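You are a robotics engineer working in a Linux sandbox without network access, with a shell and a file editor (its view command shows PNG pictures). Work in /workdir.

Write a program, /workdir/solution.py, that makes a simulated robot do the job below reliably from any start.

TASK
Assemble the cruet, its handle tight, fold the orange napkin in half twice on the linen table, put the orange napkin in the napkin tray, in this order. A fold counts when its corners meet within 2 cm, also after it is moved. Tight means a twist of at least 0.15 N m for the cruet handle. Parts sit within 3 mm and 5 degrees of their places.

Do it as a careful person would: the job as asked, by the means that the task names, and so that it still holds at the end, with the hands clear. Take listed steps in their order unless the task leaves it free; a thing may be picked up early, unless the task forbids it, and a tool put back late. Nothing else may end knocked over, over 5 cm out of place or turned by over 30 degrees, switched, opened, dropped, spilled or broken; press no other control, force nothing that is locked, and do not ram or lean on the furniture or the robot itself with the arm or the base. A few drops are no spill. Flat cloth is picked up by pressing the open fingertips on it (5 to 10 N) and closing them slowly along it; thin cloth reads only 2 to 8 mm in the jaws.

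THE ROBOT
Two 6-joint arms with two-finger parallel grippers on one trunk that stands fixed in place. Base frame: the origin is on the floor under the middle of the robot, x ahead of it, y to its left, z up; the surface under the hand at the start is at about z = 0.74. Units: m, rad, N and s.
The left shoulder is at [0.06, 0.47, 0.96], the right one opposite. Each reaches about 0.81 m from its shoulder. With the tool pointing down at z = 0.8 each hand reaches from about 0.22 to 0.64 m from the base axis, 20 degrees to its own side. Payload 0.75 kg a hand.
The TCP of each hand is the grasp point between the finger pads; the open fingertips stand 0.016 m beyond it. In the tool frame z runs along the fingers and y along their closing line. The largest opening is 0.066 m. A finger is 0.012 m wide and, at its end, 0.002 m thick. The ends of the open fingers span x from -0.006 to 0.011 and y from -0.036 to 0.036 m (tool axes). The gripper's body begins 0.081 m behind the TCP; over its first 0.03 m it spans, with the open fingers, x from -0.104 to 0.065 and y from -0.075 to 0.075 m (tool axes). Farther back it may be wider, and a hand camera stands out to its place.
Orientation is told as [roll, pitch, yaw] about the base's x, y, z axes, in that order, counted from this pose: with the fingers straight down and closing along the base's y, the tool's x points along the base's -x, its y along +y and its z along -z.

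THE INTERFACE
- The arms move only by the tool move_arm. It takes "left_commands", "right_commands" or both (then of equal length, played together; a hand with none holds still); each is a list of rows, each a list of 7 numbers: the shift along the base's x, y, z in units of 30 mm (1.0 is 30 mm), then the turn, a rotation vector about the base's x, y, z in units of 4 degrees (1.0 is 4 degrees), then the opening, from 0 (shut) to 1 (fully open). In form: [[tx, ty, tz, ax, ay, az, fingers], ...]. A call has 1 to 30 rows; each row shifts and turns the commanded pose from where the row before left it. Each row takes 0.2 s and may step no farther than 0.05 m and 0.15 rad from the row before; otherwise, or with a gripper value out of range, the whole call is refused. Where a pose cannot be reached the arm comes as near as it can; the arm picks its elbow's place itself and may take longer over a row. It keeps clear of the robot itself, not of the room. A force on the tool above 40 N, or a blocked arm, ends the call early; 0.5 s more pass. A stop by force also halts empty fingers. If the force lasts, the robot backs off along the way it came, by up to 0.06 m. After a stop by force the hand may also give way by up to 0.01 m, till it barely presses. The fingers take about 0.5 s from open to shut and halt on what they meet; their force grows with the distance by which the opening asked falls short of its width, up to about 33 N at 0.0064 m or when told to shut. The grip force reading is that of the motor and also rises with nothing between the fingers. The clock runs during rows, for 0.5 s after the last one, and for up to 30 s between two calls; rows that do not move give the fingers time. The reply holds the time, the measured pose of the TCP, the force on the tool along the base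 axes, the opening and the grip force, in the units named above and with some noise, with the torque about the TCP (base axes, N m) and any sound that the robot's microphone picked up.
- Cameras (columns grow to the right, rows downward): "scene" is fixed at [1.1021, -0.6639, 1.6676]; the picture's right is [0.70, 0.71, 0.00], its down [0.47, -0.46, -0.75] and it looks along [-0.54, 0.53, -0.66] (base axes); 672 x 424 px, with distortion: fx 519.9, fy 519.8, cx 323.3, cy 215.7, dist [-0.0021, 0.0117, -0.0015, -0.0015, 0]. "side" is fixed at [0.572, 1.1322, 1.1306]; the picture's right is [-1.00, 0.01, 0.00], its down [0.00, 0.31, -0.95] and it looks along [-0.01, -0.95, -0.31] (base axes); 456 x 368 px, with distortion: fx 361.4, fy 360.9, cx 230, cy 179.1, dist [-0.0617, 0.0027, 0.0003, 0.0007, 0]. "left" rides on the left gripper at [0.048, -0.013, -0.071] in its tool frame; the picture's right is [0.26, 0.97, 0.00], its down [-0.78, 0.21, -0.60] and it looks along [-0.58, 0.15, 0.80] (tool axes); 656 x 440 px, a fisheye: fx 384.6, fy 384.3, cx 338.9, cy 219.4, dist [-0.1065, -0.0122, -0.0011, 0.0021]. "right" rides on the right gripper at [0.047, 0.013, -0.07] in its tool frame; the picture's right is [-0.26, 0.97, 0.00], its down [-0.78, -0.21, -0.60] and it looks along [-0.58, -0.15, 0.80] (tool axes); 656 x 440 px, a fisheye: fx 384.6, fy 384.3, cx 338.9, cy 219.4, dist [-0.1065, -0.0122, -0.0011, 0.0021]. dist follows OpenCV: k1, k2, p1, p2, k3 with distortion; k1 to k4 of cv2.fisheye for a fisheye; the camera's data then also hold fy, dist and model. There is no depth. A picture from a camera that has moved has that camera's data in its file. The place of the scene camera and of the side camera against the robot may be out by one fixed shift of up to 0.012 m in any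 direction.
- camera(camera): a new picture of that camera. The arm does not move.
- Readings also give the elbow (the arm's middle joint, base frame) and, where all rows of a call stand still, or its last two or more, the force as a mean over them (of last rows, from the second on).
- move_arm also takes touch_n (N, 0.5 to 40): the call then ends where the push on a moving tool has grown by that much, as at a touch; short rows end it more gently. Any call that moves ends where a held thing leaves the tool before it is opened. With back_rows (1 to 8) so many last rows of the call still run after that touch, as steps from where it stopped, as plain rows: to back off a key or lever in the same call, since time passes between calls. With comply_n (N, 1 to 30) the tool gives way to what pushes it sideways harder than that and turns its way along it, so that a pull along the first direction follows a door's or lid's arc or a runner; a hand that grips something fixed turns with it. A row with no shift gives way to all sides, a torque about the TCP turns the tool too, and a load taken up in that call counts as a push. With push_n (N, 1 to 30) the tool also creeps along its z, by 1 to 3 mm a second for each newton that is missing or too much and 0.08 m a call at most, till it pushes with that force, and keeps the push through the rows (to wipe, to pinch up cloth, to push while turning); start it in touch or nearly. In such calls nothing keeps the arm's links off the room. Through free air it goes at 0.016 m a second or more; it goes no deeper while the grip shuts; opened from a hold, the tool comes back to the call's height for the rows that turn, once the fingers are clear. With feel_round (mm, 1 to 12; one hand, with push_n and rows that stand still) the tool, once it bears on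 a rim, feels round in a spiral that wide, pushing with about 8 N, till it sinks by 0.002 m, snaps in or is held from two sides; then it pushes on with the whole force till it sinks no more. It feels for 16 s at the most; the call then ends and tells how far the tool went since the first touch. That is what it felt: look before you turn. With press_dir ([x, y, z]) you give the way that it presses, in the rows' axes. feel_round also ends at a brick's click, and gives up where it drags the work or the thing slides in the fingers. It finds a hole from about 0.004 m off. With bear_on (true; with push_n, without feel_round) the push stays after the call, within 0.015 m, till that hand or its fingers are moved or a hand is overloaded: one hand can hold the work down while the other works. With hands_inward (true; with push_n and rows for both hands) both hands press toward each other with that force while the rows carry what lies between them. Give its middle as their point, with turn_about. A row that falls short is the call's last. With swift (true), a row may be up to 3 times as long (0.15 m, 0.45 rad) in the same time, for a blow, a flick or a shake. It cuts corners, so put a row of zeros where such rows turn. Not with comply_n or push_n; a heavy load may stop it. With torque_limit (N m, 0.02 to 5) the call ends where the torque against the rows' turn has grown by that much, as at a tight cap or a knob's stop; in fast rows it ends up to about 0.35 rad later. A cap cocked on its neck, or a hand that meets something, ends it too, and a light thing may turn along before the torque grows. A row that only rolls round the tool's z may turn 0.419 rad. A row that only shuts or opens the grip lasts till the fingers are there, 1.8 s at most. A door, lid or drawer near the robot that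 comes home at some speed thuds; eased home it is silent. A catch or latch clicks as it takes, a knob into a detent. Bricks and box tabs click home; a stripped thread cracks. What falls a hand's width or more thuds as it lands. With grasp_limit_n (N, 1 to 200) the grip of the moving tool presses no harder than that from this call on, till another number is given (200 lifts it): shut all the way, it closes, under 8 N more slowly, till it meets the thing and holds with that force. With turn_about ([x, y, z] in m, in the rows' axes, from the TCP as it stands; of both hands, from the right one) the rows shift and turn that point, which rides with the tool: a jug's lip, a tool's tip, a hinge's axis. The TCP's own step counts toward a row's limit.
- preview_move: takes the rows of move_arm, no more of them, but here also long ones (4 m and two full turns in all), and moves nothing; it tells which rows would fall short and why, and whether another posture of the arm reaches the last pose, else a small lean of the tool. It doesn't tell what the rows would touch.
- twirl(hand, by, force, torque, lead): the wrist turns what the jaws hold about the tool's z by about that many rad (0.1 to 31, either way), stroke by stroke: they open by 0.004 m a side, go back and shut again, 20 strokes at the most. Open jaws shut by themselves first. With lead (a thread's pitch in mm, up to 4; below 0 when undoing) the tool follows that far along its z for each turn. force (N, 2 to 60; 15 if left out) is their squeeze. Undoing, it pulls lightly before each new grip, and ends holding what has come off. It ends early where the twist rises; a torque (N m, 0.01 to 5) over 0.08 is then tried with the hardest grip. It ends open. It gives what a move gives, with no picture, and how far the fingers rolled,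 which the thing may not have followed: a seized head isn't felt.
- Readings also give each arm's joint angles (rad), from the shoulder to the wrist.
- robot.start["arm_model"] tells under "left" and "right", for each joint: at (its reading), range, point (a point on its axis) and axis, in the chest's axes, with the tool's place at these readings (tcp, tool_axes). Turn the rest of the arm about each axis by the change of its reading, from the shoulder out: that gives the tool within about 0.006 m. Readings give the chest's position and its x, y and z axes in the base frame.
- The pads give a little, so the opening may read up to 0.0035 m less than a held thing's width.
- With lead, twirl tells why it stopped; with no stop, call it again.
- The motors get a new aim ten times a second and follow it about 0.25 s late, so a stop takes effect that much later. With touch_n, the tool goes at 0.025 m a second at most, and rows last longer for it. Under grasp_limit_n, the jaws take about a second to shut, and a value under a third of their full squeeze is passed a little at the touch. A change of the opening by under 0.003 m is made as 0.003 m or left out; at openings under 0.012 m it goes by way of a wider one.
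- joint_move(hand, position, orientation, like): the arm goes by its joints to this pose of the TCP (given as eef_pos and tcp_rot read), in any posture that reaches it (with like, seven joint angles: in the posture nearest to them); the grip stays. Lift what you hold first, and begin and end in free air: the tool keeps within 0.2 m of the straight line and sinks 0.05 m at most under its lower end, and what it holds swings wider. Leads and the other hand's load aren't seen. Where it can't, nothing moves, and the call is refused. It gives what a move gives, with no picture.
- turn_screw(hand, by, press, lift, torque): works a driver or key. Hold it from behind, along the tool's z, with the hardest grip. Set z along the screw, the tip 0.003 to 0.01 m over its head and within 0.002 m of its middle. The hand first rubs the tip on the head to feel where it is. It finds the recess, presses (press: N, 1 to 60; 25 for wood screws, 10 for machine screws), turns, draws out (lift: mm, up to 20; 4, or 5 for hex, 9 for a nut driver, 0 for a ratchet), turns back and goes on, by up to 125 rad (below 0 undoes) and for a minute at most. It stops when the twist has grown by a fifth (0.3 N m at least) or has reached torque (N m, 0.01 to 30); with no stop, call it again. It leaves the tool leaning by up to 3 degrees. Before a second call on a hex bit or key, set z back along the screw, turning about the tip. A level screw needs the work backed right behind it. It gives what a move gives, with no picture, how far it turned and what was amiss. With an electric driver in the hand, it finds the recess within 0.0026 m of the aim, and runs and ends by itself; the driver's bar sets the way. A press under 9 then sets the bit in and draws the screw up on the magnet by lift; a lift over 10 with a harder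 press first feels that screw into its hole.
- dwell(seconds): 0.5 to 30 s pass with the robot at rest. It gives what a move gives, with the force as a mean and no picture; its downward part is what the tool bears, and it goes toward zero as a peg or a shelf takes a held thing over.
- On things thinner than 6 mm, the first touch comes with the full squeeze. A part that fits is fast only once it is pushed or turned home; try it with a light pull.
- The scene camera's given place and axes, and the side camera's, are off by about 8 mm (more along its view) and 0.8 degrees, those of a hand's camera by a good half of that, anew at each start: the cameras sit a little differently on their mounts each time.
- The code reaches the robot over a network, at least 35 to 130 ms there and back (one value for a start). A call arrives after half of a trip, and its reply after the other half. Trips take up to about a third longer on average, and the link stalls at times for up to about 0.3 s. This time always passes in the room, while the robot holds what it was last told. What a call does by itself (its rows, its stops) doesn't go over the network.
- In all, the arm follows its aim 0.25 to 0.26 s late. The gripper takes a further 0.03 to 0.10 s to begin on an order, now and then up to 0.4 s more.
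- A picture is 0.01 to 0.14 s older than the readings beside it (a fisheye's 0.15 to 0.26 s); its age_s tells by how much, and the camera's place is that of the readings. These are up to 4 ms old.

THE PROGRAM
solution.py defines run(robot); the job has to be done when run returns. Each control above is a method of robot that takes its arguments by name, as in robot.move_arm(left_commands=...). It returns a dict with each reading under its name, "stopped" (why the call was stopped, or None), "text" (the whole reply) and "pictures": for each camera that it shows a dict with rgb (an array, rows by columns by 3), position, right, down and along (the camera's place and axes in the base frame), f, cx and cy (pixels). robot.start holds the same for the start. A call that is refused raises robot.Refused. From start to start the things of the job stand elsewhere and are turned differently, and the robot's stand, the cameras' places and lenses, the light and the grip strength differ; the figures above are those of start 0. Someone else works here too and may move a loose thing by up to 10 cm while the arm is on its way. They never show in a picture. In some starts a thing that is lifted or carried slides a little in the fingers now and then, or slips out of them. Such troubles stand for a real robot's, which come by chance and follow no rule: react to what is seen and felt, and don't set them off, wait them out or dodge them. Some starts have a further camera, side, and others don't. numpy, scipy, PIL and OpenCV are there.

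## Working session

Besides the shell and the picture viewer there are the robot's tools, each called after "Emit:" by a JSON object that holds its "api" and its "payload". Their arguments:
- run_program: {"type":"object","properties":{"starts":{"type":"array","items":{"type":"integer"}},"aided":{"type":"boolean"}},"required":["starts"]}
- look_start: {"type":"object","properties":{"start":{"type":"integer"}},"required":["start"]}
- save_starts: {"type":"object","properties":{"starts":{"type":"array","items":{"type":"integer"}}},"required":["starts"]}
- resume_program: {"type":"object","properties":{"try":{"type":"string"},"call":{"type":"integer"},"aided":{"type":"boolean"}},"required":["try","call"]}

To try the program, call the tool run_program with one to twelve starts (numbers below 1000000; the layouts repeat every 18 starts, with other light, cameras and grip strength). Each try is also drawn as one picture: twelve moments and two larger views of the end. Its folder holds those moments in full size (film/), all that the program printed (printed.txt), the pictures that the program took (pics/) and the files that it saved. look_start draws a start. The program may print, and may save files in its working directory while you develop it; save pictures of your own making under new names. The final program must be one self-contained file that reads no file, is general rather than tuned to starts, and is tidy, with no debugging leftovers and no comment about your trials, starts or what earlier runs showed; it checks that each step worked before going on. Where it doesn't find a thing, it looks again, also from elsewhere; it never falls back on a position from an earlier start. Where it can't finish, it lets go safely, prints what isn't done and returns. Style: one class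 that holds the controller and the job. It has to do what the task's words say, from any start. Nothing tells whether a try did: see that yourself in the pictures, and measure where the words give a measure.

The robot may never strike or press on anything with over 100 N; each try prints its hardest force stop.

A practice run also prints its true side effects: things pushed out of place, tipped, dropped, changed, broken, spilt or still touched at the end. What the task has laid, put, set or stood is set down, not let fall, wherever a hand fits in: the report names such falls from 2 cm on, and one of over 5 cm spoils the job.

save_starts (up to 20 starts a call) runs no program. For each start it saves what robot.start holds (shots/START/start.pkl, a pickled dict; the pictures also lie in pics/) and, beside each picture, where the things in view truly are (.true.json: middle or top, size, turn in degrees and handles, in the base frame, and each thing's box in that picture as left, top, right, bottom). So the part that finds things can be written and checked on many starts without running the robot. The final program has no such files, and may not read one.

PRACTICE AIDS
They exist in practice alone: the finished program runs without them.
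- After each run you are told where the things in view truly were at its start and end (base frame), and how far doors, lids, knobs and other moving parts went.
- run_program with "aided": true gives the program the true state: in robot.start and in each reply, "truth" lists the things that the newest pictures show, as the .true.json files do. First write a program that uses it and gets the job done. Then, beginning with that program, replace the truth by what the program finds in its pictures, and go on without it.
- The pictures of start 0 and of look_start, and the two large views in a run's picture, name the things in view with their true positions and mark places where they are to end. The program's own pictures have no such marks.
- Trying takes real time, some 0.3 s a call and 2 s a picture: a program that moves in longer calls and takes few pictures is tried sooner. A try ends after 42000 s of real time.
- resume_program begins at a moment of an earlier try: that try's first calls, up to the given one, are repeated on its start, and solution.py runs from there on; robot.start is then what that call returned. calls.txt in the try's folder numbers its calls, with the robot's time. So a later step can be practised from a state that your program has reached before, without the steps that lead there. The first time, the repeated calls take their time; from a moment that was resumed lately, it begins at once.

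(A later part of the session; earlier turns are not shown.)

```bash
cd /workdir && cat src/10_head.py src/20_geom.py
```

```text
"""Assemble the cruet, fold the orange napkin twice and lay it in the napkin tray."""
from types import SimpleNamespace as Record

import cv2
import numpy as np
from scipy.optimize import least_squares
from scipy.spatial.transform import Rotation

HANDS = ("left", "right")
UP = np.array([0.0, 0.0, 1.0])
UPRIGHT = np.eye(3)
FINGERS_DOWN = np.diag([-1.0, 1.0, -1.0])
JOINTS = [0, 1, 3, 4, 5, 6]           # the readings that belong to real joints
OPENING = 0.066
TIP = 0.016                           # fingertips beyond the TCP
TABLE_Z = 0.74
TRAY_Z = TABLE_Z + 0.004              # floor of the cruet tray
CLOTH_Z = TABLE_Z + 0.001
SIDE = {"left": 1, "right": -1}

# A joint rests off its aim by its sag and its friction; both grow with gravity's lever (m).
SAG = np.array([0.0, 0.026, 0.018, 0.063, 0.040, 0.0])
FRICTION = np.array([0.0045, 0.001, 0.0, 0.0033, 0.0024, 0.0057])
FRICTION_BY_LEVER = np.array([0.0, 0.0154, 0.028, 0.058, 0.018, 0.0])

# How far an arm may be from its model (joints, shift, base tilt, turn of its camera), and the scene camera.
ARM_DOUBT = np.r_[np.radians([1.2, 0.5, 0.5, 3, 3, 3]), [0.004] * 3, np.radians([0.3, 0.3, 0.4, 0.4, 0.4])]
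SCENE_DOUBT = np.r_[[0.01] * 3, [0.012] * 3]

# How far a thing's place (3) and turn (3) may be from where it is expected.
ROUGH = [0.02, 0.02, 0.01, 0.06, 0.06, 0.2]
STANDING = [0.01, 0.01, 0.0015, 0.002, 0.002, 0.1]
GRIPPED = [0.005, 0.001, 0.005, 0.004, 0.04, 0.001]

# Merits of a match between a shape and a picture.
LIKELY, SURE = 0.45, 0.6
NO_MATCH = Record(merit=0.0)

# Straight edges of a finger's silhouette and two convex blocks that cover it:
# tool frame, y counted outward from the pad.
FINGER_EDGES = np.array([[(15.48, 17.39, -20), (8.2, 1.69, 16)],
                         [(7.5, 0.07, 15.86), (-1, 0.07, 15.86)],
                         [(-1.62, 0.07, 15.86), (-15.74, 3.94, -25)]]) / 1000
FINGER_BLOCKS = np.array([
    [(8.5, 0, 16), (-2, 0, 16), (8.5, 2, 16), (-2, 2, 16),
     (20, 5, -42), (20, 28, -42), (-22, 5, -42), (-22, 28, -42)],
    [(-22, 5, -42), (-22, 30, -42), (28, 6, -45), (28, 32, -45),
     (28, 7, -64), (28, 32, -64), (-32, 8, -70), (-32, 45, -70)]]) / 1000


def turned_shape(solids, circles, rims=()):
    """A thing made of upright tubes (x, y, inner r, outer r, z0, z1) with circular edges (x, y, r, z)."""
    return Record(solids=np.array(solids) / 1000, circles=np.array([*rims, *circles]) / 1000, rims=len(rims))


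def pot_shape(r):
    return turned_shape([(0, 0, 0, r, 0, 46), (0, 0, 0, 0.8 * r, 52, 58)],
                        [(0, 0, 0.8 * r, 58), (0, 0, 0.8 * r, 52), (0, 0, r, 46), (0, 0, r, 1.3)])


# grip_z: height of the fingertips on the part; seat: its place on the stand (m).
PARTS = {
    "column": Record(shape=turned_shape([(0, 0, 0, 10.3, 0, 55)], [(0, 0, 10.3, 55), (0, 0, 3.1, 55), (0, 0, 10.3, 0)]),
                     radius=0.0103, height=0.055, grip_z=0.028, seat=np.array([0, 0, 0.012]), colour="brown"),
    "handle": Record(shape=turned_shape([(0, 0, 0, 12.5, 20, 35.7), (0, 0, 0, 11, 0, 10.5), (0, 0, 0, 9, 36, 39)],
                                        [(0, 0, 12.5, 35.7), (0, 0, 12.5, 20), (0, 0, 11, 10.5), (0, 0, 11, 0)]),
                     radius=0.0125, height=0.041, grip_z=0.013, seat=np.array([0, 0, 0.067]), colour="gold"),
    "mustard": Record(shape=pot_shape(23.9), radius=0.024, height=0.062, grip_z=0.024,
                      seat=np.array([-0.0333, -0.0333, 0.012]), colour="gold"),
    "oregano": Record(shape=pot_shape(18.4), radius=0.0185, height=0.062, grip_z=0.024,
                      seat=np.array([-0.0333, 0.0333, 0.012]), colour="green"),
    "pepper": Record(shape=pot_shape(20.9), radius=0.021, height=0.062, grip_z=0.024,
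                     seat=np.array([0.0333, 0.0333, 0.012]), colour="black"),
    "salt": Record(shape=pot_shape(16), radius=0.016, height=0.062, grip_z=0.024,
                   seat=np.array([0.0333, -0.0333, 0.012]), colour="white"),
}
POTS = ("mustard", "oregano", "pepper", "salt")
RINGS = [(*PARTS[name].seat[:2] * 1000, PARTS[name].radius * 1000 + 4) for name in POTS]
RING_Z = 0.024
ROD_Z = 0.078
THREAD_Z = 0.070
CLEAR_Z = TRAY_Z + ROD_Z + 0.013      # above all of the cruet but its fitted handle
STAND_RADIUS = 0.0764
STROKE = 4.4                          # of the wrist when it screws the handle on
TIGHT = 0.25                          # twist to reach, with a margin for the noise of its reading
STAND = turned_shape(
    [(0, 0, 0, 76.4, 9, 12), (0, 0, 0, 2.8, 12, 76)] + [(x, y, r - 3.5, r, 12, 24) for x, y, r in RINGS],
    [(0, 0, 76.4, 12.3)] + [(x, y, r - inset, z) for x, y, r in RINGS for inset, z in ((3.5, 24), (0, 12.3), (3.5, 12))],
    [(x, y, r, 24) for x, y, r in RINGS])
BRASS = np.array([0.3, 0.7, -0.8])    # colour weights under which a ring's rim stands out


class Unfinished(Exception):
    """A step that could not be done."""


def turn(vector):
    return cv2.Rodrigues(np.asarray(vector, float))[0]


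def turn_vector(matrix):
    return Rotation.from_matrix(matrix).as_rotvec()


def norm(vector):
    return np.linalg.norm(vector, axis=-1)


def unit(vector):
    return vector / (norm(vector)[..., None] + 1e-12)


def at_height(point, z):
    return np.array([point[0], point[1], z])


def heading(vector):
    return np.arctan2(vector[1], vector[0])


def bearing(yaw):
    return np.array([np.cos(yaw), np.sin(yaw), 0.0])


def pointing_down(yaw, lean=0.0):
    """Tool axes with the camera facing along yaw and the fingers leaning that way."""
    return turn(UP * yaw) @ turn([0, -lean, 0]) @ FINGERS_DOWN


def viewpoint(target, height, yaw, back):
    """A tool pose at a height over the table from which the hand's camera sees a target."""
    return at_height(target - back * bearing(yaw), TABLE_Z + height), pointing_down(yaw)


def forward(chain, angles):
    """TCP, tool axes, joint axes and joint points at these joint angles."""
    spin, shift, axes, points = np.eye(3), np.zeros(3), [], []
    for axis, point, angle in zip(chain.axes, chain.points, angles - chain.rest):
        axes.append(spin @ axis)
        points.append(spin @ point + shift)
        step = turn(axis * angle)
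        shift, spin = shift + spin @ (point - step @ point), spin @ step
    return spin @ chain.tcp + shift, spin @ chain.tool, np.array(axes), np.array(points)


def inverse(chain, pose, angles):
    """The joint angles near the given ones that bring the tool to a pose."""
    for _ in range(30):
        tcp, tool, axes, points = forward(chain, angles)
        error = np.r_[pose[0] - tcp, turn_vector(pose[1] @ tool.T)]
        if np.abs(error).max() < 1e-6:
            break
        slope = np.c_[np.cross(axes, tcp - points), axes].T
        angles = angles + np.clip(np.linalg.solve(slope.T @ slope + 1e-5 * np.eye(6), slope.T @ error), -0.2, 0.2)
    return angles


def with_errors(chain, errors):
    """A chain with offsets of its six joints, a shift of its tool at rest and a tilt of its base."""
    bent = Record(**{**vars(chain), "rest": chain.rest - errors[:6]})
    tilt = turn([*errors[9:11], 0])
    shift = chain.tcp + errors[6:9] - tilt @ forward(bent, chain.rest)[0]
    return Record(rest=bent.rest, points=chain.points @ tilt.T + shift, axes=chain.axes @ tilt.T,
                  tcp=tilt @ chain.tcp + shift, tool=tilt @ chain.tool)


def joint_lead(chain, angles, senses):
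    """How far each joint's aim has to lie beyond an angle that it approaches in the given sense."""
    tcp, tool, axes, points = forward(chain, angles)

    def lever(mass):
        return (np.cross(mass - points, -UP) * axes).sum(1)

    load = (lever(tcp + tool @ [0.005, 0, -0.107]) + lever(points[4]) * [0, 0.33, 0.33, 0, 0, 0]
            + lever(points[2]) * [0, 1.24, 0, 0, 0, 0])
    return senses * (FRICTION + FRICTION_BY_LEVER * np.abs(load)) - SAG * load


def between(start, end, count):
    """Evenly spaced poses from just after start up to end."""
    spin = turn_vector(end[1] @ start[1].T)
    return [(start[0] + (end[0] - start[0]) * t, turn(spin * t) @ start[1]) for t in np.arange(1, count + 1) / count]


def project(view, points):
    """Pixels of points in space."""
    x, y, z = np.moveaxis((np.asarray(points) - view.place) @ view.axes, -1, 0)
    k = view.dist
    if view.fisheye:
        r = np.hypot(x, y) + 1e-12
        angle = np.minimum(np.arctan2(r, z), 1.4)
        gain = angle * np.polyval([k[3], k[2], k[1], k[0], 1], angle ** 2) / r
        return np.stack([x * gain, y * gain], -1) * view.focal + view.centre
    x, y = x / np.maximum(z, 1e-3), y / np.maximum(z, 1e-3)
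    r2 = np.minimum(x * x + y * y, 2.0)
    gain = np.polyval([k[4], k[1], k[0], 1], r2)
    return np.stack([x * gain + 2 * k[2] * x * y + k[3] * (r2 + 2 * x * x),
                     y * gain + 2 * k[3] * x * y + k[2] * (r2 + 2 * y * y)], -1) * view.focal + view.centre


def sample(image, pixels):
    """Image values at pixels; zero outside."""
    grid = np.clip(pixels, -9, 9999).astype(np.float32).reshape(-1, pixels.shape[-2], 2)
    return cv2.remap(image, grid, None, cv2.INTER_LINEAR).reshape(pixels.shape[:-1] + image.shape[2:])


def level_grid(centre, half, step):
    """Points of a level square, rows along x and columns along y."""
    ticks = np.arange(-half, half + step / 2, step)
    return np.stack(np.meshgrid(ticks, ticks, [0.0], indexing="ij"), -1)[:, :, 0] + centre


def unhidden(points, eye, solids):
    """Which points an eye above them sees past upright tubes."""
    slope = (eye - points)[:, :2] / np.maximum((eye - points)[:, 2:], 1e-4)
    seen = np.ones(len(points), bool)
    for x, y, inner, outer, z0, z1 in solids:
        low, high = np.maximum(z0 - points[:, 2], 0), z1 - points[:, 2]
        entry = points[:, :2] + slope * low[:, None] - (x, y)
        run = slope * (high - low)[:, None]
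        nearest = norm(entry + run * np.clip(-(entry * run).sum(1) / (norm(run) ** 2 + 1e-14), 0, 1)[:, None])
        farthest = np.maximum(norm(entry), norm(entry + run))
        seen &= ~((high > low + 1e-4) & (nearest < outer - 1e-4) & (farthest > inner + 1e-4))
    return seen


def outline(shape, eye):
    """Points, tangents and rim flags of the edges that a shape shows to an eye, all in the shape's frame."""
    rows = []
    for index, (x, y, r, z) in enumerate(shape.circles):
        a = np.linspace(0, 2 * np.pi, int(np.clip(r * 3500, 24, 100)), endpoint=False)
        rows.append(np.c_[x + r * np.cos(a), y + r * np.sin(a), z + 0 * a,
                          -np.sin(a), np.cos(a), 0 * a, 0 * a + (index < shape.rims)])
    for x, y, _, r, z0, z1 in shape.solids:
        toward = eye[:2] - (x, y)
        for side in (-1, 1):
            a = np.arctan2(toward[1], toward[0]) + side * np.arccos(min(1.0, r / (norm(toward) + 1e-9)))
            heights = np.arange(z0 + 0.002, z1 - 0.001, 0.002) if norm(toward) > 1.3 * r else []
            rows += [[(x + r * np.cos(a), y + r * np.sin(a), z, 0, 0, 1, 0)] for z in heights]
    rows = np.vstack(rows)
    rows = rows[unhidden(rows[:, :3], eye, shape.solids)]
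    return rows[:, :3], rows[:, 3:6], rows[:, 6] > 0


def edge_normals(view, points, tangents):
    pixels = project(view, points)
    along = unit(project(view, points + 1e-4 * unit(tangents)) - pixels)
    return pixels, np.stack([-along[..., 1], along[..., 0]], -1)


def find_edges(image, pixels, normals, reach, weights=None):
    """Offset along each normal to the best edge within reach, and its strength.

    Where a row of weights isn't zero, only a fall of that mix of colours counts as an edge."""
    steps = np.arange(-reach - 1, reach + 1.01, 0.5)
    profile = sample(image, pixels[:, None] + normals[:, None] * steps[:, None])
    change = profile[:, 2:] - profile[:, :-2]
    strength = norm(change)
    if weights is not None:
        fall = np.maximum(-(change * weights[:, None]).sum(2), 0)
        strength = np.where(weights.any(1)[:, None], fall, strength)
    before, here, after = strength[:, :-2], strength[:, 1:-1], strength[:, 2:]
    merit = (here >= after) * (here > before) * np.sqrt(here) * np.exp(-0.5 * (steps[2:-2] / (0.8 * reach)) ** 2)
    best = np.arange(len(pixels)), merit.argmax(1)
    fine = 0.25 * (before[best] - after[best]) / (before[best] - 2 * here[best] + after[best] - 1e-6)
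    return steps[2:-2][best[1]] + np.clip(fine, -0.5, 0.5), here[best] * (merit[best] > 0)


def fit_shape(view, shape, pose, spread, slack, others=(), prior=None):
    """Lay a shape's edges on the picture's, which lie within slack (m) of them.

    spread: how far its place (3) and turn (3) may be from the prior."""
    place, axes = pose
    prior = prior or pose
    stiffness = np.diag(1 / np.square(spread))
    support, count = 0.0, 0
    scale = view.focal[0] / norm(place + axes @ shape.circles[0, [0, 1, 3]] - view.place)
    for reach in np.round(np.geomspace(max(4.0, slack * scale), max(2.0, 0.0005 * scale), 5)):
        local, tangents, rim = outline(shape, (view.place - place) @ axes)
        points = place + local @ axes.T
        pixels, normals = edge_normals(view, points, tangents @ axes.T)
        seen = (sample(view.free, pixels) > 0.99) & unhidden(points, view.place, others)
        count = seen.sum()
        if count < 15:
            return Record(place=place, axes=axes, support=0.0, count=count)
        local, pixels, normals = local[seen], pixels[seen], normals[seen]
        offsets, strength = find_edges(view.image, pixels, normals, reach, rim[seen, None] * BRASS)
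        targets = pixels + normals * offsets[:, None]
        trust = np.clip((strength - 4) / 8, 0, 1) * np.where(rim[seen], max(1.0, reach / 2), 1.0)
        for _ in range(3):
            arms = local @ axes.T
            pixels = project(view, place + arms)
            miss = ((pixels - targets) * normals).sum(1)
            slope = np.stack([((project(view, place + arms + 1e-5 * e) - pixels) * normals).sum(1) / 1e-5
                              for e in np.eye(3)], 1)
            slope = np.c_[slope, np.cross(arms, slope)]
            weight = trust / (1 + (4 * miss / reach) ** 2) / (0.5 * reach) ** 2
            drift = np.r_[place - prior[0], turn_vector(axes @ prior[1].T)]
            step = -np.linalg.solve(slope.T @ (slope * weight[:, None]) + stiffness,
                                    slope.T @ (weight * miss) + stiffness @ drift)
            place, axes = place + step[:3], turn(step[3:]) @ axes
        support = float(np.mean((np.abs(miss) < max(1.0, 0.0003 * scale)) * np.minimum(trust, 1)))
    return Record(place=place, axes=axes, support=support, count=count)


def circle_scores(view, grid, radii, width):
    """For each radius, how well a circle about each point of a level grid lies on edges of the picture."""
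    step = grid[1, 0, 0] - grid[0, 0, 0]
    pixels = project(view, grid)
    flat = cv2.GaussianBlur(sample(view.image, pixels), (0, 0), 0.7)
    gx, gy = np.gradient(flat, axis=(0, 1))
    field = ((gx + 1j * gy) ** 2).sum(2)
    field *= cv2.erode(sample(view.free, pixels), np.ones((3, 3))) / (np.abs(field) + 60)
    scores = []
    for radius in radii:
        spots = level_grid(np.zeros(3), step * np.ceil((radius + 3 * width) / step), step)
        spots = spots[..., 0] + 1j * spots[..., 1]
        band = np.exp(-0.5 * ((np.abs(spots) - radius) / width) ** 2)
        kernel = band / band.sum() * np.exp(2j * np.angle(spots))
        scores.append(sum(cv2.filter2D(np.ascontiguousarray(part(field)), -1, np.ascontiguousarray(part(kernel)),
                                       borderType=cv2.BORDER_CONSTANT) for part in (np.real, np.imag)))
    return scores


def peaks(score, count):
    """Indices of the highest local maxima of a map."""
    rows, columns = np.nonzero((score >= cv2.dilate(score, np.ones((7, 7)))) & (score > 0))
    order = np.argsort(-score[rows, columns])[:count]
    return list(zip(rows[order], columns[order]))


def coloured(rgb, colour):
    """Which pixels are of the named colour."""
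    hsv = cv2.cvtColor(rgb.reshape(1, -1, 3).astype(np.float32) / 255, cv2.COLOR_RGB2HSV).reshape(rgb.shape)
    hue, saturation, value = np.moveaxis(hsv, -1, 0)
    hue = (hue + 60) % 360 - 60
    return {"gold": (hue > 25) & (hue < 65) & (saturation > 0.35),
            "green": (hue > 70) & (hue < 180) & (saturation > 0.25),
            "brown": (hue > -25) & (hue < 36) & (saturation > 0.15) & (value < 0.85),
            "black": value < 0.4,
            "white": (saturation < 0.35) & (value > 0.35)}[colour]


def cloth_votes(view, grid):
    """For each point of a grid: 1 where the view shows orange cloth, -1 where it shows wood, else 0."""
    pixels = project(view, grid)
    rgb = sample(cv2.GaussianBlur(view.rgb, (0, 0), 0.8), pixels)
    hue, saturation, value = np.moveaxis(cv2.cvtColor(rgb / 255, cv2.COLOR_RGB2HSV), -1, 0)
    hue = (hue + 60) % 360 - 60
    exposure = rgb[..., 0] / max(222.0, np.percentile(view.rgb[..., 0], 99.5))
    limit = np.interp(exposure, [0.3, 0.55, 0.9, 0.96, 1.0], [20, 22.5, 27, 29.5, 35])
    cloth = (hue > 3) & (hue < limit) & (saturation > 0.42) & (value > 0.2)
    wood = (hue >= limit) & (hue < 70) & (value > 0.2)
    return (cloth.astype(np.float32) - wood) * (sample(view.free, pixels) > 0.99)


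def largest_patch(mask):
    """The largest connected patch of a mask, with its holes filled."""
    mask = cv2.morphologyEx(mask.astype(np.uint8), cv2.MORPH_CLOSE, np.ones((3, 3)))
    mask = cv2.morphologyEx(mask, cv2.MORPH_OPEN, np.ones((3, 3)))
    contours = cv2.findContours(mask, cv2.RETR_EXTERNAL, cv2.CHAIN_APPROX_NONE)[0]
    patch = np.zeros_like(mask)
    if contours:
        cv2.drawContours(patch, [max(contours, key=cv2.contourArea)], 0, 1, -1)
    return patch


def cloth_corner(view, near, inward, radius):
    """The cloth's corner within radius of near, where two edges leave in about the two inward directions, or None."""
    grid = level_grid(near, radius + 0.06, 0.001)
    patch = largest_patch(cloth_votes(view, grid) > 0)
    open_view = cv2.erode(sample(view.free, project(view, grid)), np.ones((7, 7)), borderValue=0) > 0.99
    rim = grid[(cv2.morphologyEx(patch, cv2.MORPH_GRADIENT, np.ones((3, 3))) > 0) & open_view][:, :2]
    close = rim[norm(rim - near[:2]) < radius]
    if len(close) < 20:
        return None
    ways = np.array(inward)[:, :2]
    corner = close[(close @ ways.sum(0)).argmin()]
    for band in (0.35, 0.15, 0.1):
        normals, levels = [], []
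        for index, way in enumerate(ways):
            along, across = (rim - corner) @ way, (rim - corner) @ [-way[1], way[0]]
            edge = rim[(along > 0.004) & (along < 0.04) & (np.abs(across) < 0.002 + band * along)]
            if len(edge) < 45:
                return None
            line, normal = np.linalg.svd(edge - edge.mean(0), full_matrices=False)[2]
            ways[index] = line * np.sign(line @ way)
            normals.append(normal)
            levels.append(normal @ edge.mean(0))
        if abs(ways[0] @ ways[1]) > 0.5:
            return None
        corner = np.linalg.solve(normals, levels)
    return at_height(corner, near[2])


def inward_ways(corners, index):
    return unit(corners[[index - 1, (index + 1) % 4]] - corners[index])
```

```bash
cd /workdir && cat src/30_control.py src/40_see.py
```

```text
class Job:
    """The controller of both arms and the steps of the job."""

    def __init__(self, robot):
        self.robot = robot
        self.reading = robot.start
        self.arms = {hand: self.arm_record(hand) for hand in HANDS}
        self.stand = None             # pose of the cruet stand
        self.places = {}              # foot of each part where it was last seen
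        self.seated = set()           # the parts that are on the stand
        self.sightings = []           # views with the pixels of landmarks in them
        self.marks = {}               # where each landmark lies
        self.scene_error = np.zeros(6)
        self.held = None              # pose of the part in the right hand, in the tool frame

    # ---- Arms ----

    def arm_record(self, hand):
        start = self.robot.start
        model, chest = start["arm_model"][hand], np.array(start["chest position"])
        chain = Record(rest=np.array(model["at"])[JOINTS], points=np.array(model["point"])[JOINTS] + chest,
                       axes=unit(np.array(model["axis"])[JOINTS]), tcp=np.array(model["tcp"]) + chest,
                       tool=turn(turn_vector(np.array(model["tool_axes"]).T)))
        arm = Record(read=chain, true=chain, skew=np.zeros(3), senses=np.zeros(6), aim=self.read_pose(hand),
                     opening=OPENING)
        picture = start["pictures"][hand]
        tcp, tool = arm.aim
        arm.mount = (tool.T @ (picture["position"] - tcp), tool.T @ self.camera_axes(picture))
        return arm

    def read_pose(self, hand):
        return (np.array(self.reading[hand + "_eef_pos"]),
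                Rotation.from_euler("xyz", self.reading[hand + "_tcp_rot"]).as_matrix() @ FINGERS_DOWN)

    def angles(self, hand):
        return inverse(self.arms[hand].read, self.read_pose(hand), np.array(self.reading[hand + "_joint angles"])[JOINTS])

    def pose(self, hand):
        """Where the tool truly is."""
        return forward(self.arms[hand].true, self.angles(hand))[:2]

    def width(self, hand):
        return self.reading[hand + "_grip_width"]

    def upward_force(self, hand):
        return self.reading.get(hand + "_mean force", self.reading[hand + "_wrist_force"])[2]

    def send(self, aims, **options):
        """Play commanded poses, one a row, in as many calls as it takes; returns why it stopped early, if it did."""
        for first in range(0, max(map(len, aims.values())), 30):
            stopped = self.play({hand: poses[first:first + 30] for hand, poses in aims.items()}, **options)
            if stopped:
                return stopped
        return None

    def play(self, aims, **options):
        """One call of move_arm, keeping track of the pose that each hand is left aiming at."""
        passed = {hand: [self.arms[hand].aim] for hand in aims}
        for hand, poses in aims.items():
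            arm, rows = self.arms[hand], []
            for place, tool in poses:
                shift, spin = place - arm.aim[0], turn_vector(tool @ arm.aim[1].T)
                shift, spin = shift / max(1, norm(shift) / 0.049), spin / max(1, norm(spin) / 0.148)
                rows.append([*map(float, shift / 0.03), *map(float, spin / np.radians(4)), float(arm.opening / OPENING)])
                arm.aim = arm.aim[0] + shift, turn(spin) @ arm.aim[1]
                passed[hand].append(arm.aim)
            options[hand + "_commands"] = rows
        self.reading = self.robot.move_arm(**options)
        stopped = self.reading["stopped"]
        for hand in aims:
            arm, (place, tool) = self.arms[hand], self.read_pose(hand)
            if stopped and "row's line" in stopped:
                row = int(stopped.split("row ")[1].split()[0])
                start, end = passed[hand][row - 1:row + 1]
                way = unit(end[0] - start[0]) * (norm(end[0] - start[0]) > 1e-6)
                arm.aim = end[0] + way * ((place - end[0]) @ way), end[1]
            elif stopped or "push_n" in options:
                arm.aim = place, tool
        return stopped

    def follow(self, paths, rest=1, **options):
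        """Lead the hands through true poses, one a row, with their joints' sag and friction made up for."""
        aims = {}
        for hand, path in paths.items():
            arm, angles, aims[hand] = self.arms[hand], self.angles(hand), []
            for pose in path:
                wanted = inverse(arm.true, pose, angles)
                arm.senses = np.clip(arm.senses + (wanted - angles) / 0.001, -1, 1)
                angles = wanted
                aims[hand].append(forward(arm.read, angles + joint_lead(arm.read, angles, arm.senses))[:2])
            aims[hand] += aims[hand][-1:] * rest
        return self.send(aims, **options)

    def move(self, *goals, step=0.025, **options):
        """Move in straight lines through goals, each a dict of a true pose for every hand that takes part."""
        paths = {hand: [self.pose(hand)] for hand in goals[0]}
        for goal in goals:
            count = max(max(norm(goal[hand][0] - path[-1][0]) / step,
                            norm(turn_vector(goal[hand][1] @ path[-1][1].T)) / 0.11) for hand, path in paths.items())
            for hand, path in paths.items():
                path += between(path[-1], goal[hand], int(count) + 1)
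        return self.follow({hand: path[1:] for hand, path in paths.items()}, **options)

    def settle(self, hand, pose, point):
        """Come down on a pose in the same way again and again, aiming off by the last miss of a point of the tool."""
        arm, (place, axes) = self.arms[hand], pose
        angles = inverse(arm.true, pose, self.angles(hand))
        arm.senses = np.where(inverse(arm.true, (place - 0.01 * UP, axes), angles) < angles, -1.0, 1.0)
        for attempt in range(8):
            angles = inverse(arm.true, (place, axes), angles)
            back = angles + joint_lead(arm.read, angles, -arm.senses) - 0.006 * arm.senses
            ahead = angles + joint_lead(arm.read, angles, arm.senses)
            self.send({hand: [forward(arm.read, back + (ahead - back) * t)[:2] for t in (0, 0, 0.6, 0.85, 1, 1)]})
            tcp, tool = self.pose(hand)
            miss = pose[0] - tcp + (pose[1] - tool) @ point
            if norm(miss * [1, 1, 0.3]) < 0.0006 + 0.00005 * attempt:
                break
            place = place + miss / min(attempt + 1.3, 3)

    def lower(self, hand, depth, step=0.002, **options):
        """Shift the aim truly straight down, so that the joints keep their lead."""
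        arm = self.arms[hand]
        aim = inverse(arm.read, arm.aim, self.angles(hand))
        tcp, tool = forward(arm.true, aim)[:2]
        path = between((tcp, tool), (tcp - depth * UP, tool), min(int(abs(depth) / step) + 1, 29))
        return self.send({hand: [forward(arm.read, inverse(arm.true, pose, aim))[:2] for pose in path + path[-1:]]},
                         **options)

    def roll(self, hand, angle, step, **options):
        """Turn the wrist alone, clockwise as the tool sees it."""
        place, tool = self.arms[hand].aim
        turns = np.linspace(0, angle, int(abs(angle) / step) + 2)[1:]
        return self.send({hand: [(place, tool @ turn(UP * a)) for a in turns]}, **options)

    def relax(self, hand):
        """Take the lead for friction out of the aim, so that the arm stays put when shaken."""
        arm, angles = self.arms[hand], self.angles(hand)
        arm.senses = np.zeros(6)
        self.send({hand: [forward(arm.read, angles + joint_lead(arm.read, angles, arm.senses))[:2]]})

    def stay(self, hands, rows, **options):
        return self.send({hand: [self.arms[hand].aim] * rows for hand in hands}, **options)

    def set_opening(self, hands, opening, rows=3, **options):
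        for hand in hands:
            self.arms[hand].opening = min(opening, OPENING)
        return self.stay(hands, rows, **options)

    def reset_aim(self, hand):
        """In free air, give the arm an absolute aim, so that the commanded pose is known exactly."""
        place, tool = self.read_pose(hand)
        place = place + 0.01 * UP
        try:
            self.reading = self.robot.joint_move(hand=hand, position=place.tolist(),
                                                 orientation=list(self.reading[hand + "_tcp_rot"]),
                                                 like=list(self.reading[hand + "_joint angles"]))
        except self.robot.Refused:
            return
        self.arms[hand].aim = place, tool

    # ---- Cameras ----

    @staticmethod
    def camera_axes(picture):
        return turn(turn_vector(np.array([picture["right"], picture["down"], picture["along"]]).T))

    def look(self, camera):
        """A new picture with its camera's true pose and a mask of the pixels that show the room."""
        picture = self.robot.camera(camera=camera)["pictures"][camera]
        rgb = np.asarray(picture["rgb"], np.float32)
        view = Record(camera=camera, rgb=rgb, image=cv2.GaussianBlur(255 * (rgb / 255) ** 0.75, (0, 0), 0.7),
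                      focal=np.array([picture["f"], picture.get("fy", picture["f"])]),
                      centre=np.array([picture["cx"], picture["cy"]]), dist=np.array(picture.get("dist", [0.0] * 5)),
                      fisheye=picture.get("model") == "fisheye",
                      given=(np.array(picture["position"]), self.camera_axes(picture)))
        free = np.zeros(rgb.shape[:2], np.float32)
        free[1:-1, 1:-1] = 1
        if camera in HANDS:
            view.angles = self.angles(camera)
            view.place, view.axes = self.arms[camera].mount
            for side in (-1, 1):
                for block in (FINGER_BLOCKS + [0, self.width(camera) / 2, 0]) * [1, side, 1]:
                    cloud = np.linspace(block[:, None], block[None], 6).reshape(-1, 3)
                    cv2.fillConvexPoly(free, cv2.convexHull(project(view, cloud).astype(np.int32)), 0)
        view.free = cv2.erode(free, np.ones((7, 7)))
        return self.located(view)

    def located(self, view):
        """The view with its camera's pose as the calibration now has it."""
        if view.camera in HANDS:
            arm = self.arms[view.camera]
            tcp, tool = forward(arm.true, view.angles)[:2]
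            skewed = tool @ turn(arm.skew)
            view.place, view.axes = tcp + TIP * tool[:, 2] + skewed @ (arm.mount[0] - TIP * UP), skewed @ arm.mount[1]
        else:
            view.place, view.axes = view.given[0] + self.scene_error[:3], turn(self.scene_error[3:]) @ view.given[1]
        return view

    def calibrate_camera(self, hand):
        """Find the hand camera's place on the tool from the dark fingers' edges; returns the share that fits."""
        arm, view = self.arms[hand], self.look(hand)
        view.place, view.axes = arm.mount
        points, tangents = [], []
        for side in (-1, 1):
            for start, end in (FINGER_EDGES + [0, self.width(hand) / 2, 0]) * [1, side, 1]:
                points.append(np.linspace(start, end, 22)[1:-1])
                tangents.append(np.tile((end - start) * side, (20, 1)))
        points, tangents = np.vstack(points), np.vstack(tangents)
        normals = edge_normals(view, points, tangents)[1]
        ticks = np.arange(-0.016, 0.0161, 0.001)
        shifts = np.stack(np.meshgrid(ticks, ticks[4:-4], ticks), -1).reshape(-1, 1, 3)
        pixels = project(view, points[::3] - shifts)
        light = np.log(cv2.GaussianBlur(view.rgb.max(2), (0, 0), 1.5) + 20)
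        contrast = sample(light, pixels + 4 * normals[::3]) - sample(light, pixels - 4 * normals[::3])
        shift = shifts[np.clip(contrast, -0.8, 0.8).sum(1).argmax(), 0]
        for reach in (6, 3, 2):
            pixels, normals = edge_normals(view, points - shift, tangents)
            offsets, strength = find_edges(view.image, pixels, normals, reach, np.full((len(pixels), 3), -0.5))
            targets, good = pixels + normals * offsets[:, None], strength > 10
            fit = least_squares(lambda s: ((project(view, points - s) - targets) * normals).sum(1) * good, shift,
                                loss="soft_l1", f_scale=0.4, x_scale=0.001)
            shift = fit.x
        share = np.mean(good & (np.abs(fit.fun) < 1.2))
        if share > 0.6:
            arm.mount = arm.mount[0] + shift, arm.mount[1]
        return share

    def note_marks(self, view, marks):
        """Keep the pixels at which a view shows landmarks."""
        if marks:
            self.marks.update(marks)
            self.sightings.append((view, list(marks), project(view, list(marks.values()))))

    def calibrate_arms(self):
        """Fit the arms' and cameras' errors to all landmarks seen; returns the share of sightings that agree."""
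        doubt, names = np.r_[ARM_DOUBT, ARM_DOUBT, SCENE_DOUBT], list(self.marks)

        def misses(values):
            *arm_errors, self.scene_error = np.split(values[:len(doubt)] * doubt, [len(ARM_DOUBT), -6])
            for arm, errors in zip(self.arms.values(), arm_errors):
                arm.true, arm.skew = with_errors(arm.read, errors), errors[-3:]
            for name, place in zip(names, values[len(doubt):].reshape(-1, 2) / 100):
                self.marks[name] = at_height(place, self.marks[name][2])
            return np.concatenate([(project(self.located(view), [self.marks[name] for name in seen]) - pixels).ravel()
                                   for view, seen, pixels in self.sightings])

        def costs(values, scale):
            miss = misses(values)
            return np.r_[2 * np.sign(miss) * scale * np.sqrt(np.log1p((miss / scale) ** 2)), values[:len(doubt)]]

        values = np.r_[np.zeros(len(doubt)), np.ravel([self.marks[name][:2] for name in names]) * 100]
        for scale in (20.0, 1.5):
            values = least_squares(costs, values, args=(scale,), max_nfev=25).x
        return np.mean(np.abs(misses(values)) < 2)

    # ---- Seeing the cruet ----

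    def solids(self, but=None):
        """The tubes that make up everything known on the cruet tray, in the base frame."""
        things = [(PARTS[name].shape, place, UPRIGHT) for name, place in self.places.items() if name != but]
        if self.stand and but != "stand":
            things.append((STAND, *self.stand))
        return [(*(place + axes @ [x, y, 0])[:2], inner, outer + 0.001, z0 + place[2], z1 + place[2])
                for shape, place, axes in things for x, y, inner, outer, z0, z1 in shape.solids]

    def search_stand(self, view, near, spread):
        """Search a picture for the stand's four rings and fit the whole stand to it."""
        grid = level_grid(at_height(near, TRAY_Z + RING_Z), 0.24, 0.001)
        scores = circle_scores(view, grid, [PARTS[name].radius + 0.002 for name in POTS], 0.0015)
        scores = [cv2.dilate(score, np.ones((5, 5))) for score in scores]
        guesses = []
        for yaw in np.radians(np.arange(0, 360, 5)):
            spots = [np.round(turn(UP * yaw) @ PARTS[name].seat / 0.001).astype(int)[:2] for name in POTS]
            total = sum(np.roll(score, -spot, (0, 1)) for score, spot in zip(scores, spots))
            total = cv2.blur(total, (3, 3))
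            best = np.unravel_index(total.argmax(), total.shape)
            guesses.append((total[best], yaw, at_height(grid[best], TRAY_Z)))
        guesses = [g for i, g in enumerate(guesses) if g[0] >= max(guesses[i - 1][0], guesses[(i + 1) % 72][0])]
        fits = [fit_shape(view, STAND, (place, turn(UP * yaw)), spread, 0.004, self.solids("stand"))
                for _, yaw, place in sorted(guesses, key=lambda g: -g[0])[:4]]
        return max(fits, key=lambda fit: fit.support)

    def colour_share(self, view, name, fit, others):
        """How much of a fitted part shows the colours that it should."""
        part = PARTS[name]
        _, _, radius, z = part.shape.circles[0]
        patches = [(part.colour, 0.65 * radius, z + 0.003 * (name == "handle"))]
        if name in POTS:
            patches = [("white", 0.7 * radius, z + 0.002), (part.colour, 0.93 * part.radius, 0.048)]
        shares = []
        for colour, r, z in patches:
            a = np.linspace(0, 2 * np.pi, 40, endpoint=False)
            local = np.c_[r * np.cos(a), r * np.sin(a), z + 0 * a]
            if name in POTS:
                local = local[unhidden(local, (view.place - fit.place) @ fit.axes, part.shape.solids)]
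            points = fit.place + local @ fit.axes.T
            pixels = project(view, points)
            seen = (sample(view.free, pixels) > 0.99) & unhidden(points, view.place, others)
            shares.append(coloured(sample(view.rgb, pixels), colour)[seen].mean() if seen.sum() > 3 else 0.0)
        return min(shares)

    def search_part(self, view, name, near, half):
        """The best match for an upright part whose foot lies within half of near."""
        part, others = PARTS[name], self.solids(name)
        grid = level_grid(near, half + 0.025, 0.001)
        score = sum(weight * circle_scores(view, grid + UP * z, [radius], 0.0008)[0]
                    for weight, (_, _, radius, z) in zip((1, 0.5), part.shape.circles[[0, 2]]))
        score[np.abs(grid - near)[..., :2].max(2) > half] = 0
        fits = []
        for peak in peaks(score, 4 if half < 0.03 else 14):
            fit = fit_shape(view, part.shape, (grid[peak], UPRIGHT), STANDING, 0.0025, others)
            fit.colour = self.colour_share(view, name, fit, others)
            fit.merit = fit.support * min(1.0, fit.colour / 0.6) * min(1.0, fit.count / 60)
            fits.append(fit)
        return max(fits, key=lambda fit: fit.merit, default=NO_MATCH)

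    def seat(self, name):
        return self.stand[0] + self.stand[1] @ PARTS[name].seat

    def note_stand(self, fit):
        self.stand = fit.place, turn(UP * heading(fit.axes[:, 0]))
        self.places.update({name: self.seat(name) for name in self.seated})

    def sight_stand(self, view):
        """Bring the stand's pose up to date; returns whether the view shows the stand."""
        fit = fit_shape(view, STAND, self.stand, STANDING, 0.003, self.solids("stand"))
        if fit.support < 0.55:
            fit = self.search_stand(view, self.stand[0], STANDING)
        if fit.support < 0.55 or fit.count < 120:
            return False
        self.note_stand(fit)
        return True

    def best_match(self, view, name):
        """The best match for an upright part: where it was, else anywhere round the stand or on it."""
        centre, best = self.stand[0], NO_MATCH
        searches = [(self.places[name], 0.02)] if name in self.places else []
        searches += [(centre - 0.001 * UP, 0.3)] + [(centre + UP * z, STAND_RADIUS) for z in (0.012, RING_Z)]
        for near, half in searches + [(self.seat(name), 0.01)]:
            if best.merit < SURE:
                best = max(best, self.search_part(view, name, near, half), key=lambda fit: fit.merit)
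        return best

    def sight_part(self, view, name):
        """Bring an upright part's place up to date; returns whether the view shows the part."""
        fit = self.best_match(view, name)
        if fit.merit > LIKELY:
            self.places[name] = fit.place
        return fit.merit > LIKELY

    def sight_held(self, view, name):
        """Bring the held part's pose up to date, as it may have slid; returns whether the view shows it."""
        tcp, tool = self.pose("right")
        riding = Record(**{**vars(view), "place": (view.place - tcp) @ tool, "axes": tool.T @ view.axes})
        shape, (place, axes) = PARTS[name].shape, self.held
        fit = fit_shape(riding, shape, self.held, GRIPPED, 0.003)
        if fit.support < 0.6:
            guesses = [(turn([0, pitch, 0]) @ (place + [x, 0, z]), turn([0, pitch, 0]) @ axes)
                       for x in (-0.005, 0, 0.005) for z in (-0.006, 0, 0.006, 0.012) for pitch in (-0.2, 0, 0.2)]
            fit = max((fit_shape(riding, shape, guess, GRIPPED, 0.003) for guess in guesses), key=lambda f: f.support)
        if fit.support > 0.45:
            self.held = fit.place, fit.axes
        self.places[name] = self.held_pose()[0]
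        return fit.support > 0.45
```

```bash
cd /workdir && cat src/45_survey.py src/50_cruet.py src/60_napkin_see.py
```

```text
    def find_stand(self, spread):
        """Look for the cruet stand from where the right hand is, then from above the right half of the table."""
        for spot in (None, (0.42, -0.35), (0.3, -0.25), (0.3, -0.5), (0.55, -0.45), (0.52, -0.2)):
            if spot:
                self.move({"right": (at_height(spot, TABLE_Z + 0.27), FINGERS_DOWN)}, step=0.04)
            view = self.look("right")
            fit = self.search_stand(view, view.place + 0.13 * bearing(heading(view.axes[:, 2])), spread)
            if fit.support > 0.6:
                return fit
        raise Unfinished("the cruet stand is not to be seen")

    def sight_marks(self, camera, stand, corners):
        """Take a picture and note the napkin's corners and the stand's rings in it."""
        view, marks = self.look(camera), {}
        for index, corner in enumerate(corners):
            corner = cloth_corner(view, corner, inward_ways(corners, index), 0.07)
            if corner is not None:
                marks[index] = corner
        if norm(view.place - stand) < 0.33:
            fit = self.search_stand(view, stand, ROUGH)
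            if fit.support > 0.6 and fit.count > 250:
                for name in POTS:
                    ray = fit.place + fit.axes @ at_height(PARTS[name].seat, RING_Z) - view.place
                    marks[name] = view.place + ray * (TRAY_Z + RING_Z - view.place[2]) / ray[2]
        self.note_marks(view, marks)

    def survey(self):
        """Look at the stand and the napkin from several sides, to learn where the hands and cameras truly are."""
        for hand in HANDS:
            self.reset_aim(hand)
        uncalibrated = set(HANDS)
        for _ in range(3):
            self.sightings, self.marks = [], {}
            stand, corners = self.find_stand(ROUGH).place, self.find_napkin().corners
            near, left, right = (corners[0] + corners[1]) / 2, (corners[0] + corners[3]) / 2, corners[1:3].mean(0)
            self.sight_marks("scene", stand, corners)
            for stations in (((near, 0.23, 0.0, 0.02), (stand, 0.14, 0.0, 0.05)),
                             ((corners[0], 0.12, -0.8, 0.05), (stand, 0.14, -1.2, 0.05)),
                             ((left, 0.23, -1.57, 0.04), (stand, 0.14, 1.2, 0.05)),
                             ((corners[3], 0.12, -0.8, 0.08), (right, 0.23, 1.57, 0.04)),
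                             ((left, 0.2, 0.0, 0.17), (corners[1], 0.16, 0.8, 0.05)),
                             ((corners[0], 0.25, -0.8, 0.02), (stand, 0.22, 0.2, 0.15))):
                self.move({hand: viewpoint(*station) for hand, station in zip(HANDS, stations)}, step=0.04)
                uncalibrated = {hand for hand in sorted(uncalibrated) if self.calibrate_camera(hand) < 0.85}
                for hand in HANDS:
                    self.sight_marks(hand, stand, corners)
            if self.calibrate_arms() > 0.9 and all(name in self.marks for name in POTS):
                return
        raise Unfinished("the cameras' views do not agree")

    # ---- Assembling the cruet ----

    def carry(self, pose, height):
        """Take the right hand up to a height, across and down to a pose."""
        tcp, tool = self.pose("right")
        return self.move({"right": (at_height(tcp, max(height, tcp[2])), tool)},
                         {"right": (at_height(pose[0], max(height, pose[0][2])), pose[1])}, {"right": pose})

    def rise(self, hand, height, step=0.015):
        tcp, tool = self.pose(hand)
        return self.move({hand: (tcp + UP * height, tool)}, step=step)

    def holds(self, name):
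        return abs(self.width("right") + 0.0015 - 2 * PARTS[name].radius) < 0.0035

    def held_pose(self):
        tcp, tool = self.pose("right")
        return tcp + tool @ self.held[0], tool @ self.held[1]

    def clear_yaw(self, name, foot):
        """The yaw at which open fingers round a part keep farthest from all else."""
        tall = [solid for solid in self.solids(name) if solid[5] > foot[2] + PARTS[name].grip_z - 0.004]

        def room(yaw):
            spots = foot + np.outer([-0.05, -0.036, 0.036, 0.05], bearing(yaw + np.pi / 2))
            gaps = [norm(spots[:, :2] - (x, y)).min() - outer for x, y, _, outer, _, _ in tall]
            return min(gaps + [0.022]) - 0.002 * abs(yaw - 0.3)

        return max(np.radians(np.arange(-75, 110, 5)), key=room)

    def take_stock(self, wanted):
        """Look over the cruet tray from one side after another for the wanted parts; returns those not seen."""
        merits = {name: LIKELY for name in PARTS if name not in self.seated}
        for yaw, back in ((0.0, 0.13), (0.0, 0.0), (1.4, 0.13), (-1.4, 0.1), (0.0, 0.22), (0.8, -0.03), (-0.9, -0.03)):
            self.carry(viewpoint(self.stand[0], 0.27, yaw, back), CLEAR_Z + 0.06)
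            view = self.look("right")
            self.sight_stand(view)
            for name in merits:
                fit = self.best_match(view, name) if merits[name] < SURE else NO_MATCH
                if fit.merit > merits[name]:
                    merits[name], self.places[name] = fit.merit, fit.place
            if all(merits[name] >= SURE for name in wanted):
                break
        return [name for name in wanted if merits[name] == LIKELY]

    def hover_over(self, name):
        """Bring the open fingers over a part, following it if it was moved; returns whether they are over it."""
        part = PARTS[name]
        self.arms["right"].opening = min(OPENING, 2 * part.radius + 0.022)
        for _ in range(4):
            foot = self.places[name]
            height = max(CLEAR_Z, foot[2] + part.height + 0.013) + TIP
            self.carry((at_height(foot, height), pointing_down(self.clear_yaw(name, foot))), height + 0.01)
            if not self.sight_part(self.look("right"), name):
                self.take_stock([name])
            elif norm(self.places[name] - foot) < 0.006:
                return True
        return False

    def pick(self, name):
        """Grip a standing part; returns whether it is in the fingers."""
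        if not self.hover_over(name):
            return False
        foot, axes = self.places[name], pointing_down(heading(-self.pose("right")[1][:, 0]))
        if self.move({"right": (foot + UP * (PARTS[name].grip_z + TIP), axes)}, step=0.006, touch_n=12):
            return False
        if not self.sight_part(self.look("right"), name) or norm(self.places[name] - foot) > 0.005:
            return False
        tcp, tool = self.pose("right")
        self.held = (self.places[name] - tcp) @ tool * [1, 0, 1], turn([0, np.arctan2(*tool[2, [0, 2]]), 0])
        self.set_opening(["right"], 0, rows=4)
        return self.holds(name)

    def holding_at(self, name, foot):
        """The tool pose that holds the part upright with its foot at a place."""
        axes = pointing_down(self.clear_yaw(name, at_height(foot, min(foot[2], self.seat(name)[2]))))
        axes = turn(np.cross(axes @ self.held[1][:, 2], UP)) @ axes
        return foot - axes @ self.held[0], axes

    def wiggle(self, hand, radius):
        """Lead the fingertips round in a small spiral by the wrist, whose joints stick least."""
        arm = self.arms[hand]
        aim = inverse(arm.read, arm.aim, self.angles(hand)) - arm.senses * FRICTION * [0, 0, 0, 1, 1, 0]
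        spiral = [(radius * t / 0.27 + 0.003) * np.array([0, 0, 0, np.cos(14 * t), np.sin(14 * t), 0])
                  for t in np.linspace(0.2, 1, 16)]
        self.send({hand: [forward(arm.read, aim + offset)[:2] for offset in spiral + [0, 0]]})

    def sink_to(self, z):
        """Lower the held part's foot to a height, wiggling it if it catches; returns whether it got there."""
        self.lower("right", self.held_pose()[0][2] - z)
        if self.held_pose()[0][2] > z + 0.002:
            self.wiggle("right", 0.0025)
        return self.held_pose()[0][2] < z + 0.002

    def insert(self, name):
        """Carry the held part to the stand and lower it into its seat; returns whether it is down."""
        mouth = RING_Z if name in POTS else ROD_Z
        bottom = THREAD_Z if name == "handle" else PARTS[name].seat[2]
        height = CLEAR_Z
        for _ in range(9):
            seat = self.seat(name)
            pose = self.holding_at(name, at_height(seat, height))
            self.carry(pose, pose[0][2])
            if not self.holds(name):
                return False
            view = self.look("right")
            if not self.sight_held(view, name):
                return False
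            if not self.sight_stand(view):
                self.rise("right", 0.08)
                self.note_stand(self.find_stand(STANDING))
            level = self.stand[0][2] + mouth
            if norm(self.seat(name) - seat) > 0.006:
                height = CLEAR_Z
            elif height > level + 0.02:
                height = level + 0.013
            else:
                self.settle("right", self.holding_at(name, at_height(self.seat(name), level + 0.004)), self.held[0])
                if self.holds(name) and self.sink_to(level - 0.007):
                    level = self.stand[0][2] + bottom
                    self.lower("right", self.held_pose()[0][2] - level + 0.002, step=0.004, touch_n=14)
                    if self.held_pose()[0][2] < level + 0.003:
                        return True
        return False

    def put_back(self, name, foot):
        """Stand the held part where it was taken from."""
        self.carry(self.holding_at(name, foot + 0.015 * UP), CLEAR_Z + self.held[0][2])
        self.lower("right", 0.02, touch_n=6)

    def release(self, name):
        if self.holds(name):
            self.places[name] = self.held_pose()[0]
        self.relax("right")
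        self.set_opening(["right"], 2 * PARTS[name].radius + 0.014, rows=4)
        self.rise("right", max(CLEAR_Z + TIP - self.pose("right")[0][2], 0.045))

    def sits(self, view, name):
        """Whether a view shows a part upright in its seat."""
        fit = self.search_part(view, name, self.seat(name), 0.012)
        return fit.merit > LIKELY and norm((fit.place - self.seat(name)) * [1, 1, 0.4]) < 0.0028

    def fit_part(self, name):
        for _ in range(6):
            picked = self.pick(name)
            origin = self.places[name]
            if picked and not self.insert(name) and self.holds(name):
                self.put_back(name, origin)
            self.release(name)
            view = self.look("right")
            if self.sight_stand(view) and self.sits(view, name):
                self.seated.add(name)
                return
            if self.take_stock([name]):
                break
        raise Unfinished(f"the {name} is not in its place on the stand")

    def twist(self):
        return self.reading["right_wrist_torque"][2]

    def tighten(self):
        """Screw the handle down stroke by stroke, bearing on it so that the stand doesn't turn along."""
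        handle, idle = PARTS["handle"], []
        for _ in range(10):
            self.roll("right", -STROKE / 2 - self.angles("right")[5], 0.145)
            idle.append(abs(self.twist()))
            self.sight_stand(self.look("right"))
            pose = self.seat("handle") + UP * (handle.grip_z + TIP + 0.003), pointing_down(heading(-self.pose("right")[1][:, 0]))
            self.carry(pose, pose[0][2])
            self.settle("right", pose, np.zeros(3))
            self.set_opening(["right"], 0, rows=4)
            self.lower("right", 0.003)
            tight = False
            if self.holds("handle") and self.roll("right", STROKE, 0.1, torque_limit=0.15):
                self.rise("right", -0.003)
                twists = []
                while len(twists) < 7 and not tight:
                    self.roll("right", 0.035, 0.02)
                    twists.append(self.twist())
                    tight = len(twists) > 2 and np.mean(twists[-3:]) - np.mean(idle) > TIGHT
            self.relax("right")
            self.set_opening(["right"], 2 * handle.radius + 0.012, rows=4)
            if tight:
                self.rise("right", 0.05)
                return
        raise Unfinished("the handle does not get tight")

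    def assemble_cruet(self):
        self.note_stand(self.find_stand(STANDING))
        missing = self.take_stock(PARTS)
        if missing:
            raise Unfinished("not to be seen: " + ", ".join(missing))
        for name in ("column", "pepper", "salt", "oregano", "mustard", "handle"):
            self.fit_part(name)
        self.tighten()

    # ---- Seeing the napkin ----

    def napkin_outline(self, views):
        """Area and corners (near left, near right, far right, far left) of the cloth in these views, or None."""
        grid = level_grid(np.array([0.5, 0.05, CLOTH_Z]), 0.45, 0.002)
        votes = sum(cloth_votes(view, grid) / norm(grid - view.place) ** 3 for view in views)
        points = grid[largest_patch(votes > 0) > 0]
        if len(points) < 2000:
            return None
        yaw = np.radians((cv2.minAreaRect(np.float32(points[:, :2] * 1000))[2] + 45) % 90 - 45)
        diagonals = np.array([[-1, 1, 0], [-1, -1, 0], [1, -1, 0], [1, 1, 0]]) @ turn(UP * yaw).T
        return Record(area=len(points) * 0.002 ** 2, corners=points[(points @ diagonals.T).argmax(0)], points=points)

    def find_napkin(self):
        napkin = self.napkin_outline([self.look("scene")])
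        if not napkin:
            raise Unfinished("the napkin is not to be seen")
        return napkin
```

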